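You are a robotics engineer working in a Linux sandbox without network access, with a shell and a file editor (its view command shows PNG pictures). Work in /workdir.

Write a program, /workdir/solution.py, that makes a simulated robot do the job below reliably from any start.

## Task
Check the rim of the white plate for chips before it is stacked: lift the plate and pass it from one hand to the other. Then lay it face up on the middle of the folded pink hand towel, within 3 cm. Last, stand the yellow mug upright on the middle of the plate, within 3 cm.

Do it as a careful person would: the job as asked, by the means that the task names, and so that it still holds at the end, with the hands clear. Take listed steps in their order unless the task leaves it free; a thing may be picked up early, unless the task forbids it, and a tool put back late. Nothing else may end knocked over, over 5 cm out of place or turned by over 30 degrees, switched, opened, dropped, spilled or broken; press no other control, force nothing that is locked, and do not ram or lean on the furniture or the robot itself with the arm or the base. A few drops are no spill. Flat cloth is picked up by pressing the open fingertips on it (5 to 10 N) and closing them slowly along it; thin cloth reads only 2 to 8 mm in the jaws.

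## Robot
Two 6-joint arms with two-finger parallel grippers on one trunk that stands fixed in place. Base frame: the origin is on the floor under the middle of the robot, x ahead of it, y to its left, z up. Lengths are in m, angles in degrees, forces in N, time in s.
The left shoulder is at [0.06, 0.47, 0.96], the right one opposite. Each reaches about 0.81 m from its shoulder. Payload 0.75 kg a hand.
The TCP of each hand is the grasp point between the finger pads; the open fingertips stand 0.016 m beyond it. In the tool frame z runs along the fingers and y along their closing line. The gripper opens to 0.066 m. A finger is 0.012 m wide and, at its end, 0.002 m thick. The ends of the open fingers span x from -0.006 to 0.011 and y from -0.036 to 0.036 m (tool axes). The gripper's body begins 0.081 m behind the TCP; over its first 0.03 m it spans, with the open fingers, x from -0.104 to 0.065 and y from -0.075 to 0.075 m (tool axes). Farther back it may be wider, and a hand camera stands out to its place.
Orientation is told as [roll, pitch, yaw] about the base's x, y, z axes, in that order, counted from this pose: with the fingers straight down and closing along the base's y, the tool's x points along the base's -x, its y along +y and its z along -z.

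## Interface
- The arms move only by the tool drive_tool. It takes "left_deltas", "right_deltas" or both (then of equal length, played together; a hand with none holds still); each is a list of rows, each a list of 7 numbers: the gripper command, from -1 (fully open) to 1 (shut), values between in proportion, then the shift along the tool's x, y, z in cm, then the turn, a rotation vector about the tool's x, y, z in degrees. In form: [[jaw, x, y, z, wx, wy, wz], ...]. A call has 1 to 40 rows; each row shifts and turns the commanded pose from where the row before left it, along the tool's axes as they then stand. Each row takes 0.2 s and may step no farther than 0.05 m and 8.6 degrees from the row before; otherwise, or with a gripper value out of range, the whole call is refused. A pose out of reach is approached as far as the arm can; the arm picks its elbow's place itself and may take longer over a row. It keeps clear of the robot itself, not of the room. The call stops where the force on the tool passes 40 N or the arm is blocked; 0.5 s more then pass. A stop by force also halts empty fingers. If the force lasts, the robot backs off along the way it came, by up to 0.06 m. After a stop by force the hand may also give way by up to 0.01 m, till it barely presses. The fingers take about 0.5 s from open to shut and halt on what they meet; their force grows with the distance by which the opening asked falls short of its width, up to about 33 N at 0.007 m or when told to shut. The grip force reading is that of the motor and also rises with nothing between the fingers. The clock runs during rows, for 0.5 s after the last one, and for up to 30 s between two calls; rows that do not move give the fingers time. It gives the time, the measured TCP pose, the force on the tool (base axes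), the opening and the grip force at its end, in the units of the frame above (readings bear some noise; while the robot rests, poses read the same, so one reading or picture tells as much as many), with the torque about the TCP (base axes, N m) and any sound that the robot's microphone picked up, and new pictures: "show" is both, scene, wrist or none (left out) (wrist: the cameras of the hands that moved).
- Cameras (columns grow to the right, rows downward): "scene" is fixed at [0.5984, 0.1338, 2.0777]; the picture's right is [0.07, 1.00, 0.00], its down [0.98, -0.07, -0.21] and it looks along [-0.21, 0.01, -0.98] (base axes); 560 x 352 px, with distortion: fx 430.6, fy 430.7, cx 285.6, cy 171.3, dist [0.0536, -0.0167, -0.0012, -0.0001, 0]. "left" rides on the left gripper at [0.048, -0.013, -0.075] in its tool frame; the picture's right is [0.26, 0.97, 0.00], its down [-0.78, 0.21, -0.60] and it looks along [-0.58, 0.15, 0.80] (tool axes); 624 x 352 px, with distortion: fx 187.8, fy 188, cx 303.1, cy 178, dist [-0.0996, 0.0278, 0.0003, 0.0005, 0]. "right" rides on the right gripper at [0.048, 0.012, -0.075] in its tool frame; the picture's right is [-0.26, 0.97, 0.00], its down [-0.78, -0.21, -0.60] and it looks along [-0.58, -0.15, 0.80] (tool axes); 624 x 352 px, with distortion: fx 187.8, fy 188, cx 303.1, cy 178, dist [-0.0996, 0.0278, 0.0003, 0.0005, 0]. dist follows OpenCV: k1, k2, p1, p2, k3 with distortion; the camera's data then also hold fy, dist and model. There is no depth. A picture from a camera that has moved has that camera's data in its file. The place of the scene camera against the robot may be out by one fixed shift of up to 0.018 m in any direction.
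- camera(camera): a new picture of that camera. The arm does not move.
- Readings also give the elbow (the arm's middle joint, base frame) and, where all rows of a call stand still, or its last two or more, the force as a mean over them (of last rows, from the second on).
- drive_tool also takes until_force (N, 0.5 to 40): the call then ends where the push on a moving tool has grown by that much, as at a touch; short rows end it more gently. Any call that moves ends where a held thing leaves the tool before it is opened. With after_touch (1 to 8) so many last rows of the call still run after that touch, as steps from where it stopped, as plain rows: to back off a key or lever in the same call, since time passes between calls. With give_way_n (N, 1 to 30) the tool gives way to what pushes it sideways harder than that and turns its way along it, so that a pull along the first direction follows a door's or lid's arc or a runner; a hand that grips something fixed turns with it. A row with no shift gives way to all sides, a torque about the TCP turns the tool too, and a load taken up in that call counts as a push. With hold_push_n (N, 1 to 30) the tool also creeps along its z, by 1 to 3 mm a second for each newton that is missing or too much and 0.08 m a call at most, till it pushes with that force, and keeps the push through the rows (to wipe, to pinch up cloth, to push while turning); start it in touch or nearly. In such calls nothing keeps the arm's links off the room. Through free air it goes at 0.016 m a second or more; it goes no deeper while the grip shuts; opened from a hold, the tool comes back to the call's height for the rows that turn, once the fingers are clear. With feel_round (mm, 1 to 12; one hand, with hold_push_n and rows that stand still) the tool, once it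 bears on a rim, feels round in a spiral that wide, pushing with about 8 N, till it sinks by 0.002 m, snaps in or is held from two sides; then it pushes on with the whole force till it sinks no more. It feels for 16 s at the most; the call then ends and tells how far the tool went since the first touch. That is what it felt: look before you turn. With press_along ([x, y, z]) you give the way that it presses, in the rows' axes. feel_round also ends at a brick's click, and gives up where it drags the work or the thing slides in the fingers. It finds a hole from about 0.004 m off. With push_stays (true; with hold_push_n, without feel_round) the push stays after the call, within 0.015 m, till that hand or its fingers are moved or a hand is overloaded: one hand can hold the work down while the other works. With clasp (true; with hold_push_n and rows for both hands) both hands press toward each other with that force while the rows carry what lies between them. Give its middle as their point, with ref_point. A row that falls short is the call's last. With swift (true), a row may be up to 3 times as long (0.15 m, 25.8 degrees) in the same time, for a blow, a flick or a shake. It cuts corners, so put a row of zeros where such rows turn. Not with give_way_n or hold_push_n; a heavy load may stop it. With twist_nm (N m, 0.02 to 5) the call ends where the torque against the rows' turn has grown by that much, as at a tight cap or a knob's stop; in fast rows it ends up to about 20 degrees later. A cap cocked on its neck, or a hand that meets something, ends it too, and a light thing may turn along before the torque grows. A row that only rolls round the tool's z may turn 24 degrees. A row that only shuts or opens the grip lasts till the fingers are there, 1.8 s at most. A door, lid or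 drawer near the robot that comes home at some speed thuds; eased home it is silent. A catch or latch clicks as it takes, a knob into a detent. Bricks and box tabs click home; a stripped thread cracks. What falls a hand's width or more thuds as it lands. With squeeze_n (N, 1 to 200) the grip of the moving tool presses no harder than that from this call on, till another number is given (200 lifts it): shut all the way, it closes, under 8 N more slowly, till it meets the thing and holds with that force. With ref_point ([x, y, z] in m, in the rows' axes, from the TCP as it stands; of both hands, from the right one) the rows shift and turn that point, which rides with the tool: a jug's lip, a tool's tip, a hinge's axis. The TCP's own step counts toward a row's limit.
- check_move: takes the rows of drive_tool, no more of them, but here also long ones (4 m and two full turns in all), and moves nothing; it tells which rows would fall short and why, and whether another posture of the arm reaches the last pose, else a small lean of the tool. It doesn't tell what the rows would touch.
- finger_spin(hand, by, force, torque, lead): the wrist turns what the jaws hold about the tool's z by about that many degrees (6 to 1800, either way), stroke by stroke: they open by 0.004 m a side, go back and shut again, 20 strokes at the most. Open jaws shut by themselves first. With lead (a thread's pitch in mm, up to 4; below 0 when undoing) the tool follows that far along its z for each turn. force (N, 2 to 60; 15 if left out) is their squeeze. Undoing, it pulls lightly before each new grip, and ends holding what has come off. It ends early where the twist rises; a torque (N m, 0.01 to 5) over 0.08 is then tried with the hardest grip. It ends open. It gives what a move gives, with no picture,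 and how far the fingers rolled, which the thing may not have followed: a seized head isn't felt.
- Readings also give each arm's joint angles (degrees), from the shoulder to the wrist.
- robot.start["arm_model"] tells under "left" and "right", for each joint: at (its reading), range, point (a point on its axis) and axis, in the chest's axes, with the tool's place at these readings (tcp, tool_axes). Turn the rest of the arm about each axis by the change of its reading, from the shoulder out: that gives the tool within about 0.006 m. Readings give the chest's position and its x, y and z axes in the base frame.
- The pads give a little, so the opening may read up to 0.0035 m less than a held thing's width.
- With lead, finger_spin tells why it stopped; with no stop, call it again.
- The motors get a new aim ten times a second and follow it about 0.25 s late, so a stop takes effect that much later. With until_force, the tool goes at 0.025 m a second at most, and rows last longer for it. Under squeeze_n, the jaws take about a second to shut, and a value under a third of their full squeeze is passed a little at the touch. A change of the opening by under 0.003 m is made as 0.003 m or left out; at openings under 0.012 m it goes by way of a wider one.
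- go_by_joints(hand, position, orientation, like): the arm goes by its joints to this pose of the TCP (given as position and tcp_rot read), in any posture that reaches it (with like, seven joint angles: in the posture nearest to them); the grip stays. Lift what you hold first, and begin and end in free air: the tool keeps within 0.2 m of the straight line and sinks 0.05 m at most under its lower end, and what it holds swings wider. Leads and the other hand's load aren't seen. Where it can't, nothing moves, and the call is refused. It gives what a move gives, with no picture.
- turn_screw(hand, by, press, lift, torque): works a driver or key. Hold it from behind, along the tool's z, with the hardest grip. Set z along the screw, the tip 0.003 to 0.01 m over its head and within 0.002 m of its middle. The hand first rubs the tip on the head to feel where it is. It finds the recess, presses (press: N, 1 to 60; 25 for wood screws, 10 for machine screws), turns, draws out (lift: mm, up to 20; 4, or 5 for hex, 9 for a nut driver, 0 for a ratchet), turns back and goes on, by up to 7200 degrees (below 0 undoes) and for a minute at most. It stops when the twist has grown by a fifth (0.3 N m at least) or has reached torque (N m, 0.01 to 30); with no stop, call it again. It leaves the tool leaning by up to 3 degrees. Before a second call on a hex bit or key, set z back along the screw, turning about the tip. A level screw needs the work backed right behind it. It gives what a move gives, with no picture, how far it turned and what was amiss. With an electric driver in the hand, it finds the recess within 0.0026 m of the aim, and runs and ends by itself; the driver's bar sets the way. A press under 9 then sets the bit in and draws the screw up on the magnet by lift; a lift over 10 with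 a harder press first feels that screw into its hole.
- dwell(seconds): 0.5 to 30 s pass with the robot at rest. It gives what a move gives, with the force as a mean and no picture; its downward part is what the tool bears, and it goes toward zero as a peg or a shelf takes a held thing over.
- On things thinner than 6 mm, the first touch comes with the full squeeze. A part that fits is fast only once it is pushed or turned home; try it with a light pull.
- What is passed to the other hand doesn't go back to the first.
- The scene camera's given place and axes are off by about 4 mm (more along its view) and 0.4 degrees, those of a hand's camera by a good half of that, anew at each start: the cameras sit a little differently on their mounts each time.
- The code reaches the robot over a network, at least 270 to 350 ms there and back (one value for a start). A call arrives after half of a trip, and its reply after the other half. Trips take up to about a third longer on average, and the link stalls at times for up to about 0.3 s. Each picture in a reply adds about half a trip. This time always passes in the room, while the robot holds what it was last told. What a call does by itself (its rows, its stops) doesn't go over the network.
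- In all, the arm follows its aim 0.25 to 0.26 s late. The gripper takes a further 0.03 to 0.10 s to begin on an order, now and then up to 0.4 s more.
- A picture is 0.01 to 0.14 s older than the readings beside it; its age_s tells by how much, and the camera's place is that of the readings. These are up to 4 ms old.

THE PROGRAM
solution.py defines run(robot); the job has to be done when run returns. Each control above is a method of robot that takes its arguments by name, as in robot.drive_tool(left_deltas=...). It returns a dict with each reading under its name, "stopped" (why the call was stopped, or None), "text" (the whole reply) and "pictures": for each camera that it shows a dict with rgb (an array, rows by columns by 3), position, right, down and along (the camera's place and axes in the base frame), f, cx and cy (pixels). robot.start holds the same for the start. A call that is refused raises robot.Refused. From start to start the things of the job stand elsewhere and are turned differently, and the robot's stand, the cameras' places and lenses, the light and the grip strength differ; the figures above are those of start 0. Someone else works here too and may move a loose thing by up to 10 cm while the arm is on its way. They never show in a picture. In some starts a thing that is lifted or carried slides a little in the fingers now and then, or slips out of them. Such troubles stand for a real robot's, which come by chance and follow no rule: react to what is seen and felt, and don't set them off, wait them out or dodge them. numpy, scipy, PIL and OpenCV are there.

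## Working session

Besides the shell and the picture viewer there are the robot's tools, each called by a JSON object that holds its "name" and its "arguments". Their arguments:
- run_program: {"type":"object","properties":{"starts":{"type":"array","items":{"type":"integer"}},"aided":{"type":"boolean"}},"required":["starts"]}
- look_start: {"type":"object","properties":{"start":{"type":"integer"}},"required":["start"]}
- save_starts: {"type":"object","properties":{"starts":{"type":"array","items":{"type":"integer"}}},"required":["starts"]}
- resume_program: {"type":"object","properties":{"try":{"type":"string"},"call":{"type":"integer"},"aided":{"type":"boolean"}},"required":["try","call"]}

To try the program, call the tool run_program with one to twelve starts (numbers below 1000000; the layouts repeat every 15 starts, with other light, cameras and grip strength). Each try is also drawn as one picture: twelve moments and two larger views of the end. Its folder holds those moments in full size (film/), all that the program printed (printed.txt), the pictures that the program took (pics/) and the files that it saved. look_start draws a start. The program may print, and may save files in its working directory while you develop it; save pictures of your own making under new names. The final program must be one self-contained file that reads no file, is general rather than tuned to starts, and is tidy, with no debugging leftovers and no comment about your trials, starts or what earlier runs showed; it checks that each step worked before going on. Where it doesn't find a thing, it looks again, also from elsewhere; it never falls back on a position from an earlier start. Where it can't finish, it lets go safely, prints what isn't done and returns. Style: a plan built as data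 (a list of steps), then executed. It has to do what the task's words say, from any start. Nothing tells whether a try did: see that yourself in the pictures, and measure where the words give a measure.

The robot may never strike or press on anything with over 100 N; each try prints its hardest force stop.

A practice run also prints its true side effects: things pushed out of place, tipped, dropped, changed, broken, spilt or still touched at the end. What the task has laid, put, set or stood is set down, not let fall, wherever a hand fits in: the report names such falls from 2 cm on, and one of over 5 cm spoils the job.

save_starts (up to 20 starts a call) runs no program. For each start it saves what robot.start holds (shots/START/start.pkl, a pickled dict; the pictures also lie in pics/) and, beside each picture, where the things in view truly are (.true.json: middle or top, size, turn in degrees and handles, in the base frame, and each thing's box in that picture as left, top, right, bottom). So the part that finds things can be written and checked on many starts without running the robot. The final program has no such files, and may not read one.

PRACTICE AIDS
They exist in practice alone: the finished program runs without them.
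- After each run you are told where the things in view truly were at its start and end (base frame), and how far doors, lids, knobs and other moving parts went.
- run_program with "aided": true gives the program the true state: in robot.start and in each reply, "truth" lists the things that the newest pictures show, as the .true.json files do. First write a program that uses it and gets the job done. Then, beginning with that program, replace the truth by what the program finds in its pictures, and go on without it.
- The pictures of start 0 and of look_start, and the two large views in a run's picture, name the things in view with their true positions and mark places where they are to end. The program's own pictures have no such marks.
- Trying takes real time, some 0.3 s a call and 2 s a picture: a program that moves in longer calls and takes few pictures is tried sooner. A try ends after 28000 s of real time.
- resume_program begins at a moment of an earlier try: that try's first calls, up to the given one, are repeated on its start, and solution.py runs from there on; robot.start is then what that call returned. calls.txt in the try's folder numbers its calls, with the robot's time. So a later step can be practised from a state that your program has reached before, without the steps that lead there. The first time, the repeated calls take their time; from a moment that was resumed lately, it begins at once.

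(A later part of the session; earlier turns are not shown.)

{"name": "run_program", "arguments": {"starts": [112,113,114,115,116,117,118,119,120,121,122,123]}}

```text
start 112: the program ran to its end; ended at 126 s after 85 calls; force stops 0; side effects: none; picture: runs/021_start112/film.png
truly, at the start (base frame, m): plate middle [0.51, 0.27, 0.967], turned -90.0 degrees; folded hand towel middle [0.483, -0.125, 0.888], turned -5.0 degrees; mug middle [0.382, -0.433, 0.908], turned -90.0 degrees; mug middle [0.47, 0.531, 0.908], turned -90.0 degrees
truly, at the end (base frame, m): plate middle [0.49, -0.118, 0.918], turned -146.0 degrees; folded hand towel middle [0.483, -0.125, 0.883], turned -5.0 degrees; mug middle [0.49, -0.128, 0.958], turned -75.0 degrees; mug middle [0.47, 0.531, 0.908], turned -90.0 degrees; mug middle [0.51, 0.251, 0.908], turned -90.0 degrees; press stud middle [0.64, -0.458, 0.866], turned -90.0 degrees; press stud middle [0.64, -0.522, 0.866], turned -90.0 degrees; press stud middle [0.647, -0.49, 0.866], turned -90.0 degrees; stud press lever middle [0.704, -0.67, 1.127], turned to -0.0 degrees (shut 0.0, open 28.0); rolled socks middle [0.636, -0.32, 0.883]; press stud middle [0.662, -0.514, 0.866], turned -90.0 degrees; stud tray middle [0.67, -0.49, 0.866], turned -90.0 degrees; press stud middle [0.676, -0.479, 0.866], turned -90.0 degrees; press stud middle [0.676, -0.497, 0.866], turned -90.0 degrees; press stud middle [0.678, -0.53, 0.866], turned -90.0 degrees
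truly, parts that move: left bench drawer slides from 0 (shut) to 328 (open) mm: 0 at the start, 0 to 0 on the way, 0 at the end; battery tester contact arm turns from 0 (shut) to 95 (open) degrees: 95 at the start, 95 to 95 on the way, 95 at the end; battery tester test button slides from 0 (shut) to 2 (open) mm: -0 at the start, -0 to -0 on the way, -0 at the end; middle bench drawer slides from 0 (shut) to 328 (open) mm: 0 at the start, 0 to 0 on the way, 0 at the end; right bench drawer slides from 0 (shut) to 328 (open) mm: 0 at the start, 0 to 0 on the way, 0 at the end; stud press lever turns from 0 (shut) to 28 (open) degrees: -0 at the start, -0 to -0 on the way, -0 at the end
The plate lies 0.9 cm from the towel's middle, the mug stands 1.0 cm from the plate's middle.
Done.

start 113: the program ran to its end; ended at 143 s after 96 calls; force stops 0; side effects: none; picture: runs/021_start113/film.png
truly, at the start (base frame, m): plate middle [0.51, 0.27, 0.967], turned -90.0 degrees; folded hand towel middle [0.439, -0.129, 0.888], turned 97.0 degrees; mug middle [0.507, -0.383, 0.908], turned -90.0 degrees; mug middle [0.47, 0.531, 0.908], turned -90.0 degrees
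truly, at the end (base frame, m): plate middle [0.433, -0.12, 0.917], turned -119.0 degrees; folded hand towel middle [0.439, -0.128, 0.882], turned 97.0 degrees; mug middle [0.437, -0.136, 0.957], turned -72.0 degrees; mug middle [0.47, 0.531, 0.908], turned -90.0 degrees; mug middle [0.51, 0.251, 0.908], turned -90.0 degrees; stud press lever middle [0.704, -0.67, 1.127], turned to -0.0 degrees (shut 0.0, open 28.0); rolled socks middle [0.636, -0.32, 0.883]; stud tray middle [0.67, -0.49, 0.866], turned -90.0 degrees
truly, parts that move: stud press lever turns from 0 (shut) to 28 (open) degrees: -0 at the start, -0 to -0 on the way, -0 at the end; left bench drawer slides from 0 (shut) to 328 (open) mm: 0 at the start, 0 to 0 on the way, 0 at the end; battery tester contact arm turns from 0 (shut) to 95 (open) degrees: 95 at the start, 95 to 95 on the way, 95 at the end; battery tester test button slides from 0 (shut) to 2 (open) mm: -0 at the start, -0 to -0 on the way, -0 at the end; middle bench drawer slides from 0 (shut) to 328 (open) mm: 0 at the start, 0 to 0 on the way, 0 at the end; right bench drawer slides from 0 (shut) to 328 (open) mm: 0 at the start, 0 to 0 on the way, 0 at the end
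The plate lies 0.9 cm from the towel's middle, the mug stands 1.8 cm from the plate's middle.
Done.

start 114: the program ran to its end; ended at 126 s after 82 calls; force stops 0; side effects: none; picture: runs/021_start114/film.png
truly, at the start (base frame, m): plate middle [0.56, 0.32, 0.967], turned -90.0 degrees; folded hand towel middle [0.522, -0.04, 0.888], turned -41.0 degrees; mug middle [0.486, -0.39, 0.908], turned -90.0 degrees; mug middle [0.52, 0.581, 0.908], turned -90.0 degrees
truly, at the end (base frame, m): plate middle [0.525, -0.036, 0.919], turned -122.0 degrees; folded hand towel middle [0.522, -0.04, 0.884], turned -41.0 degrees; mug middle [0.525, -0.047, 0.96], turned -60.0 degrees; mug middle [0.52, 0.581, 0.908], turned -90.0 degrees; thimbles drawer middle [0.07, -0.684, 1.103], slid to 0.0 (shut 0.0, open 0.117); grey thread drawer middle [0.07, -0.684, 1.187], slid to 0.0 (shut 0.0, open 0.117); curtain rings drawer middle [0.07, -0.684, 1.019], slid to 0.0 (shut 0.0, open 0.117); mug middle [0.56, 0.301, 0.908], turned -90.0 degrees; toggles drawer middle [-0.03, -0.684, 1.019], slid to 0.0 (shut 0.0, open 0.117); stud press lever middle [0.754, -0.62, 1.127], turned to -0.0 degrees (shut 0.0, open 28.0)
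truly, parts that move: left bench drawer slides from 0 (shut) to 328 (open) mm: 0 at the start, 0 to 0 on the way, 0 at the end; battery tester contact arm turns from 0 (shut) to 95 (open) degrees: 95 at the start, 95 to 95 on the way, 95 at the end; middle bench drawer slides from 0 (shut) to 328 (open) mm: 0 at the start, 0 to 0 on the way, 0 at the end; battery tester test button slides from 0 (shut) to 2 (open) mm: -0 at the start, -0 to -0 on the way, -0 at the end; thimbles drawer slides from 0 (shut) to 117 (open) mm: 0 at the start, 0 to 0 on the way, 0 at the end; grey thread drawer slides from 0 (shut) to 117 (open) mm: 0 at the start, 0 to 0 on the way, 0 at the end; curtain rings drawer slides from 0 (shut) to 117 (open) mm: 0 at the start, 0 to 0 on the way, 0 at the end; chalk drawer slides from 0 (shut) to 117 (open) mm: 0 at the start, 0 to 0 on the way, 0 at the end
The plate lies 0.5 cm from the towel's middle, the mug stands 1.2 cm from the plate's middle.
Done.

start 115: the program ran to its end; ended at 129 s after 88 calls; force stops 0; side effects: none; picture: runs/021_start115/film.png
truly, at the start (base frame, m): plate middle [0.51, 0.27, 0.967], turned -90.0 degrees; folded hand towel middle [0.448, -0.01, 0.888], turned 24.0 degrees; mug middle [0.452, -0.255, 0.908], turned -90.0 degrees; mug middle [0.51, 0.251, 0.908], turned -90.0 degrees
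truly, at the end (base frame, m): plate middle [0.456, 0.001, 0.918], turned -122.0 degrees; folded hand towel middle [0.453, -0.005, 0.883], turned 25.0 degrees; mug middle [0.457, -0.007, 0.959], turned -61.0 degrees; mug middle [0.47, 0.531, 0.908], turned -90.0 degrees; mug middle [0.51, 0.251, 0.908], turned -90.0 degrees; press stud middle [0.64, -0.458, 0.866], turned -90.0 degrees; press stud middle [0.64, -0.522, 0.866], turned -90.0 degrees; press stud middle [0.647, -0.49, 0.866], turned -90.0 degrees; stud press lever middle [0.704, -0.67, 1.127], turned to -0.0 degrees (shut 0.0, open 28.0); rolled socks middle [0.635, -0.32, 0.883]; curtain rings drawer middle [0.02, -0.734, 1.019], slid to 0.0 (shut 0.0, open 0.117); press stud middle [0.662, -0.514, 0.866], turned -90.0 degrees; stud tray middle [0.67, -0.49, 0.866], turned -90.0 degrees; press stud middle [0.676, -0.479, 0.866], turned -90.0 degrees; press stud middle [0.676, -0.497, 0.866], turned -90.0 degrees
truly, parts that move: left bench drawer slides from 0 (shut) to 328 (open) mm: 0 at the start, 0 to 0 on the way, 0 at the end; battery tester contact arm turns from 0 (shut) to 95 (open) degrees: 95 at the start, 95 to 95 on the way, 95 at the end; battery tester test button slides from 0 (shut) to 2 (open) mm: -0 at the start, -0 to -0 on the way, -0 at the end; middle bench drawer slides from 0 (shut) to 328 (open) mm: 0 at the start, 0 to 0 on the way, 0 at the end; curtain rings drawer slides from 0 (shut) to 117 (open) mm: 0 at the start, 0 to 0 on the way, 0 at the end; stud press lever turns from 0 (shut) to 28 (open) degrees: -0 at the start, -0 to -0 on the way, -0 at the end
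The plate lies 1.4 cm from the towel's middle, the mug stands 1.1 cm from the plate's middle.
Done.

start 116: the program ran to its end; ended at 121 s after 81 calls; force stops 0; side effects: none; picture: runs/021_start116/film.png
truly, at the start (base frame, m): plate middle [0.46, 0.27, 0.967], turned -90.0 degrees; folded hand towel middle [0.42, 0.022, 0.888], turned 79.0 degrees; mug middle [0.329, -0.281, 0.908], turned -90.0 degrees; mug middle [0.46, 0.251, 0.908], turned -90.0 degrees; stud press lever middle [0.654, -0.67, 1.127], turned to -0.0 degrees (shut 0.0, open 28.0); rolled socks middle [0.586, -0.32, 0.883]; stud tray middle [0.62, -0.49, 0.866], turned -90.0 degrees
truly, at the end (base frame, m): plate middle [0.422, 0.019, 0.917], turned -145.0 degrees; folded hand towel middle [0.42, 0.022, 0.883], turned 79.0 degrees; mug middle [0.434, 0.018, 0.958], turned -47.0 degrees; mug middle [0.42, 0.531, 0.908], turned -90.0 degrees; mug middle [0.46, 0.251, 0.908], turned -90.0 degrees; stud press lever middle [0.654, -0.67, 1.127], turned to -0.0 degrees (shut 0.0, open 28.0); rolled socks middle [0.586, -0.32, 0.883]; stud tray middle [0.62, -0.49, 0.866], turned -90.0 degrees; right bench drawer middle [0.472, -0.539, 0.721], slid to 0.0 (shut 0.0, open 0.328)
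truly, parts that move: stud press lever turns from 0 (shut) to 28 (open) degrees: -0 at the start, -0 to -0 on the way, -0 at the end; left bench drawer slides from 0 (shut) to 328 (open) mm: 0 at the start, 0 to 0 on the way, 0 at the end; battery tester contact arm turns from 0 (shut) to 95 (open) degrees: 95 at the start, 95 to 95 on the way, 95 at the end; battery tester test button slides from 0 (shut) to 2 (open) mm: -0 at the start, -0 to -0 on the way, -0 at the end; middle bench drawer slides from 0 (shut) to 328 (open) mm: 0 at the start, 0 to 0 on the way, 0 at the end; right bench drawer slides from 0 (shut) to 328 (open) mm: 0 at the start, 0 to 0 on the way, 0 at the end
The plate lies 0.7 cm from the towel's middle, the mug stands 1.2 cm from the plate's middle.
Done.

start 117: the program ran to its end; ended at 134 s after 92 calls; force stops 0; side effects: none; picture: runs/021_start117/film.png
truly, at the start (base frame, m): plate middle [0.51, 0.27, 0.967], turned -90.0 degrees; folded hand towel middle [0.47, -0.046, 0.888], turned 105.0 degrees; mug middle [0.456, -0.298, 0.908], turned -90.0 degrees; mug middle [0.51, 0.251, 0.908], turned -90.0 degrees; press stud middle [0.64, -0.458, 0.866], turned -90.0 degrees
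truly, at the end (base frame, m): plate middle [0.472, -0.042, 0.917], turned -120.0 degrees; folded hand towel middle [0.47, -0.046, 0.883], turned 105.0 degrees; mug middle [0.477, -0.063, 0.958], turned -79.0 degrees; mug middle [0.47, 0.531, 0.908], turned -90.0 degrees; mug middle [0.51, 0.251, 0.908], turned -90.0 degrees; press stud middle [0.64, -0.458, 0.866], turned -90.0 degrees; press stud middle [0.64, -0.522, 0.866], turned -90.0 degrees; press stud middle [0.647, -0.49, 0.866], turned -90.0 degrees; stud press lever middle [0.704, -0.67, 1.127], turned to -0.0 degrees (shut 0.0, open 28.0); rolled socks middle [0.636, -0.32, 0.883]; press stud middle [0.662, -0.514, 0.866], turned -90.0 degrees; stud tray middle [0.67, -0.49, 0.866], turned -90.0 degrees; press stud middle [0.676, -0.479, 0.866], turned -90.0 degrees; press stud middle [0.676, -0.497, 0.866], turned -90.0 degrees; press stud middle [0.678, -0.53, 0.866], turned -90.0 degrees
truly, parts that move: left bench drawer slides from 0 (shut) to 328 (open) mm: 0 at the start, 0 to 0 on the way, 0 at the end; battery tester contact arm turns from 0 (shut) to 95 (open) degrees: 95 at the start, 95 to 95 on the way, 95 at the end; battery tester test button slides from 0 (shut) to 2 (open) mm: -0 at the start, -0 to -0 on the way, -0 at the end; middle bench drawer slides from 0 (shut) to 328 (open) mm: 0 at the start, 0 to 0 on the way, 0 at the end; curtain rings drawer slides from 0 (shut) to 117 (open) mm: 0 at the start, 0 to 0 on the way, 0 at the end; stud press lever turns from 0 (shut) to 28 (open) degrees: -0 at the start, -0 to -0 on the way, -0 at the end
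The plate lies 0.4 cm from the towel's middle, the mug stands 1.7 cm from the plate's middle.
Done.

start 118: the program ran to its end; ended at 139 s after 93 calls; force stops 0; side effects: none; picture: runs/021_start118/film.png
truly, at the start (base frame, m): plate middle [0.56, 0.22, 0.967], turned -90.0 degrees; folded hand towel middle [0.459, -0.174, 0.888], turned 89.0 degrees; mug middle [0.494, -0.518, 0.908], turned -90.0 degrees; mug middle [0.52, 0.481, 0.908], turned -90.0 degrees
truly, at the end (base frame, m): plate middle [0.457, -0.159, 0.916], turned -107.0 degrees; folded hand towel middle [0.462, -0.172, 0.882], turned 90.0 degrees; mug middle [0.455, -0.166, 0.956], turned -60.0 degrees; mug middle [0.52, 0.481, 0.908], turned -90.0 degrees; grey thread drawer middle [0.07, -0.784, 1.187], slid to 0.0 (shut 0.0, open 0.117); thimbles drawer middle [0.07, -0.784, 1.103], slid to 0.0 (shut 0.0, open 0.117); mug middle [0.56, 0.201, 0.908], turned -90.0 degrees; white buttons drawer middle [0.07, -0.784, 1.271], slid to 0.0 (shut 0.0, open 0.117); curtain rings drawer middle [0.07, -0.784, 1.019], slid to 0.0 (shut 0.0, open 0.117)
truly, parts that move: left bench drawer slides from 0 (shut) to 328 (open) mm: 0 at the start, 0 to 0 on the way, 0 at the end; battery tester contact arm turns from 0 (shut) to 95 (open) degrees: 95 at the start, 95 to 95 on the way, 95 at the end; battery tester test button slides from 0 (shut) to 2 (open) mm: -0 at the start, -0 to -0 on the way, -0 at the end; middle bench drawer slides from 0 (shut) to 328 (open) mm: 0 at the start, 0 to 0 on the way, 0 at the end; stud press lever turns from 0 (shut) to 28 (open) degrees: -0 at the start, -0 to -0 on the way, -0 at the end; right bench drawer slides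 from 0 (shut) to 328 (open) mm: 0 at the start, 0 to 0 on the way, 0 at the end; grey thread drawer slides from 0 (shut) to 117 (open) mm: 0 at the start, 0 to 0 on the way, 0 at the end; thimbles drawer slides from 0 (shut) to 117 (open) mm: 0 at the start, 0 to 0 on the way, 0 at the end
The plate lies 1.3 cm from the towel's middle, the mug stands 1.0 cm from the plate's middle.
Done.

start 119: the program ran to its end; ended at 132 s after 87 calls; force stops 0; side effects: none; picture: runs/021_start119/film.png
truly, at the start (base frame, m): plate middle [0.51, 0.22, 0.967], turned -90.0 degrees; folded hand towel middle [0.442, -0.012, 0.888], turned 158.0 degrees; mug middle [0.525, -0.552, 0.908], turned -90.0 degrees; mug middle [0.51, 0.201, 0.908], turned -90.0 degrees
truly, at the end (base frame, m): plate middle [0.447, -0.02, 0.917], turned -110.0 degrees; folded hand towel middle [0.442, -0.011, 0.883], turned 158.0 degrees; mug middle [0.451, -0.033, 0.958], turned -46.0 degrees; mug middle [0.47, 0.481, 0.908], turned -90.0 degrees; mug middle [0.51, 0.201, 0.908], turned -90.0 degrees; rolled socks middle [0.636, -0.37, 0.883]; stud tray middle [0.67, -0.54, 0.866], turned -90.0 degrees; thimbles drawer middle [0.02, -0.784, 1.103], slid to 0.0 (shut 0.0, open 0.117); grey thread drawer middle [0.02, -0.784, 1.187], slid to 0.0 (shut 0.0, open 0.117); stud press lever middle [0.704, -0.72, 1.127], turned to -0.0 degrees (shut 0.0, open 28.0)
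truly, parts that move: left bench drawer slides from 0 (shut) to 328 (open) mm: 0 at the start, 0 to 0 on the way, 0 at the end; battery tester contact arm turns from 0 (shut) to 95 (open) degrees: 95 at the start, 95 to 95 on the way, 95 at the end; battery tester test button slides from 0 (shut) to 2 (open) mm: -0 at the start, -0 to -0 on the way, -0 at the end; middle bench drawer slides from 0 (shut) to 328 (open) mm: 0 at the start, 0 to 0 on the way, 0 at the end; stud press lever turns from 0 (shut) to 28 (open) degrees: -0 at the start, -0 to -0 on the way, -0 at the end; thimbles drawer slides from 0 (shut) to 117 (open) mm: 0 at the start, 0 to 0 on the way, 0 at the end; grey thread drawer slides from 0 (shut) to 117 (open) mm: 0 at the start, 0 to 0 on the way, 0 at the end
The plate lies 1.1 cm from the towel's middle, the mug stands 1.1 cm from the plate's middle.
Done.

start 120: the program ran to its end; ended at 127 s after 87 calls; force stops 0; side effects: none; picture: runs/021_start120/film.png
truly, at the start (base frame, m): plate middle [0.56, 0.27, 0.967], turned -90.0 degrees; folded hand towel middle [0.476, 0.07, 0.888], turned -174.0 degrees; mug middle [0.462, -0.3, 0.908], turned -90.0 degrees; mug middle [0.52, 0.531, 0.908], turned -90.0 degrees
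truly, at the end (base frame, m): plate middle [0.479, 0.071, 0.917], turned -110.0 degrees; folded hand towel middle [0.477, 0.073, 0.883], turned -175.0 degrees; mug middle [0.482, 0.062, 0.958], turned -63.0 degrees; mug middle [0.52, 0.531, 0.908], turned -90.0 degrees; mug middle [0.56, 0.251, 0.908], turned -90.0 degrees
truly, parts that move: left bench drawer slides from 0 (shut) to 328 (open) mm: 0 at the start, 0 to 0 on the way, 0 at the end; battery tester contact arm turns from 0 (shut) to 95 (open) degrees: 95 at the start, 95 to 95 on the way, 95 at the end; battery tester test button slides from 0 (shut) to 2 (open) mm: -0 at the start, -0 to -0 on the way, -0 at the end; middle bench drawer slides from 0 (shut) to 328 (open) mm: 0 at the start, 0 to 0 on the way, 0 at the end
The plate lies 0.8 cm from the towel's middle, the mug stands 1.2 cm from the plate's middle.
Done.

start 121: the program ran to its end; ended at 124 s after 85 calls; force stops 0; side effects: none; picture: runs/021_start121/film.png
truly, at the start (base frame, m): plate middle [0.56, 0.27, 0.967], turned -90.0 degrees; folded hand towel middle [0.48, 0.055, 0.888], turned 168.0 degrees; mug middle [0.479, -0.273, 0.908], turned -90.0 degrees; mug middle [0.52, 0.531, 0.908], turned -90.0 degrees
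truly, at the end (base frame, m): plate middle [0.475, 0.053, 0.919], turned -114.0 degrees; folded hand towel middle [0.48, 0.056, 0.883], turned 168.0 degrees; mug middle [0.479, 0.051, 0.959], turned -54.0 degrees; mug middle [0.52, 0.531, 0.908], turned -90.0 degrees; mug middle [0.56, 0.251, 0.908], turned -90.0 degrees
truly, parts that move: left bench drawer slides from 0 (shut) to 328 (open) mm: 0 at the start, 0 to 0 on the way, 0 at the end; battery tester contact arm turns from 0 (shut) to 95 (open) degrees: 95 at the start, 95 to 95 on the way, 95 at the end; battery tester test button slides from 0 (shut) to 2 (open) mm: -0 at the start, -0 to -0 on the way, -0 at the end; middle bench drawer slides from 0 (shut) to 328 (open) mm: 0 at the start, 0 to 0 on the way, 0 at the end
The plate lies 0.2 cm from the towel's middle, the mug stands 1.2 cm from the plate's middle.
Done.

start 122: the program ran to its end; ended at 134 s after 93 calls; force stops 0; side effects: none; picture: runs/021_start122/film.png
truly, at the start (base frame, m): plate middle [0.46, 0.27, 0.967], turned -90.0 degrees; folded hand towel middle [0.456, -0.045, 0.888], turned 82.0 degrees; mug middle [0.319, -0.337, 0.908], turned -90.0 degrees; mug middle [0.46, 0.251, 0.908], turned -90.0 degrees; rechargeable battery middle [0.613, -0.106, 0.871], turned 17.0 degrees; rechargeable battery middle [0.608, -0.19, 0.871], turned -174.0 degrees
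truly, at the end (base frame, m): plate middle [0.458, -0.028, 0.919], turned -125.0 degrees; folded hand towel middle [0.461, -0.04, 0.884], turned 84.0 degrees; mug middle [0.459, -0.037, 0.96], turned -67.0 degrees; mug middle [0.42, 0.531, 0.908], turned -90.0 degrees; mug middle [0.46, 0.251, 0.908], turned -90.0 degrees; stud press lever middle [0.654, -0.67, 1.127], turned to -0.0 degrees (shut 0.0, open 28.0); press stud middle [0.59, -0.458, 0.866], turned -90.0 degrees; press stud middle [0.59, -0.522, 0.866], turned -90.0 degrees; press stud middle [0.597, -0.49, 0.866], turned -90.0 degrees; rolled socks middle [0.586, -0.32, 0.883]; press stud middle [0.612, -0.514, 0.866], turned -90.0 degrees; stud tray middle [0.62, -0.49, 0.866], turned -90.0 degrees; press stud middle [0.626, -0.479, 0.866], turned -90.0 degrees; press stud middle [0.626, -0.497, 0.866], turned -90.0 degrees; press stud middle [0.628, -0.53, 0.866], turned -90.0 degrees; press stud middle [0.64, -0.443, 0.866], turned -90.0 degrees
truly, parts that move: left bench drawer slides from 0 (shut) to 328 (open) mm: 0 at the start, 0 to 0 on the way, 0 at the end; battery tester contact arm turns from 0 (shut) to 95 (open) degrees: 95 at the start, 95 to 95 on the way, 95 at the end; battery tester test button slides from 0 (shut) to 2 (open) mm: -0 at the start, -0 to -0 on the way, -0 at the end; middle bench drawer slides from 0 (shut) to 328 (open) mm: 0 at the start, 0 to 0 on the way, 0 at the end; right bench drawer slides from 0 (shut) to 328 (open) mm: 0 at the start, 0 to 0 on the way, 0 at the end; stud press lever turns from 0 (shut) to 28 (open) degrees: -0 at the start, -0 to -0 on the way, -0 at the end
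The plate lies 1.5 cm from the towel's middle, the mug stands 1.0 cm from the plate's middle.
Done.

start 123: the program ran to its end; ended at 175 s after 116 calls; force stops 0; side effects: none; picture: runs/021_start123/film.png
truly, at the start (base frame, m): plate middle [0.51, 0.32, 0.967], turned -90.0 degrees; folded hand towel middle [0.455, 0.055, 0.888], turned -172.0 degrees; mug middle [0.492, -0.306, 0.908], turned -90.0 degrees; mug middle [0.47, 0.581, 0.908], turned -90.0 degrees; curtain rings drawer middle [0.02, -0.684, 1.019], slid to 0.0 (shut 0.0, open 0.117); stud press lever middle [0.704, -0.62, 1.127], turned to -0.0 degrees (shut 0.0, open 28.0); press stud middle [0.64, -0.472, 0.866], turned -90.0 degrees
truly, at the end (base frame, m): plate middle [0.457, 0.06, 0.917], turned -103.0 degrees; folded hand towel middle [0.456, 0.056, 0.883], turned -172.0 degrees; mug middle [0.47, 0.049, 0.958], turned -27.0 degrees; mug middle [0.47, 0.581, 0.908], turned -90.0 degrees; mug middle [0.51, 0.301, 0.908], turned -90.0 degrees; stud press lever middle [0.704, -0.62, 1.127], turned to -0.0 degrees (shut 0.0, open 28.0); curtain rings drawer middle [0.02, -0.684, 1.019], slid to 0.0 (shut 0.0, open 0.117); press stud middle [0.64, -0.472, 0.866], turned -90.0 degrees; press stud middle [0.64, -0.408, 0.866], turned -90.0 degrees; press stud middle [0.647, -0.44, 0.866], turned -90.0 degrees; press stud middle [0.662, -0.464, 0.866], turned -90.0 degrees; stud tray middle [0.67, -0.44, 0.866], turned -90.0 degrees; press stud middle [0.676, -0.447, 0.866], turned -90.0 degrees; press stud middle [0.678, -0.48, 0.866], turned -90.0 degrees; press stud middle [0.676, -0.429, 0.866], turned -90.0 degrees; rolled socks middle [0.636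, -0.27, 0.883]
truly, parts that move: curtain rings drawer slides from 0 (shut) to 117 (open) mm: 0 at the start, 0 to 0 on the way, 0 at the end; stud press lever turns from 0 (shut) to 28 (open) degrees: -0 at the start, -0 to -0 on the way, -0 at the end; left bench drawer slides from 0 (shut) to 328 (open) mm: 0 at the start, 0 to 0 on the way, 0 at the end; battery tester contact arm turns from 0 (shut) to 95 (open) degrees: 95 at the start, 95 to 95 on the way, 95 at the end; middle bench drawer slides from 0 (shut) to 328 (open) mm: 0 at the start, 0 to 0 on the way, 0 at the end; battery tester test button slides from 0 (shut) to 2 (open) mm: -0 at the start, -0 to -0 on the way, -0 at the end
The plate lies 0.9 cm from the towel's middle, the mug stands 2.9 cm from the plate's middle.
stand the mug on the plate: the mug stands off the plate's middle
The plate lies 0.9 cm from the towel's middle, the mug stands 1.5 cm from the plate's middle.
Done.
```

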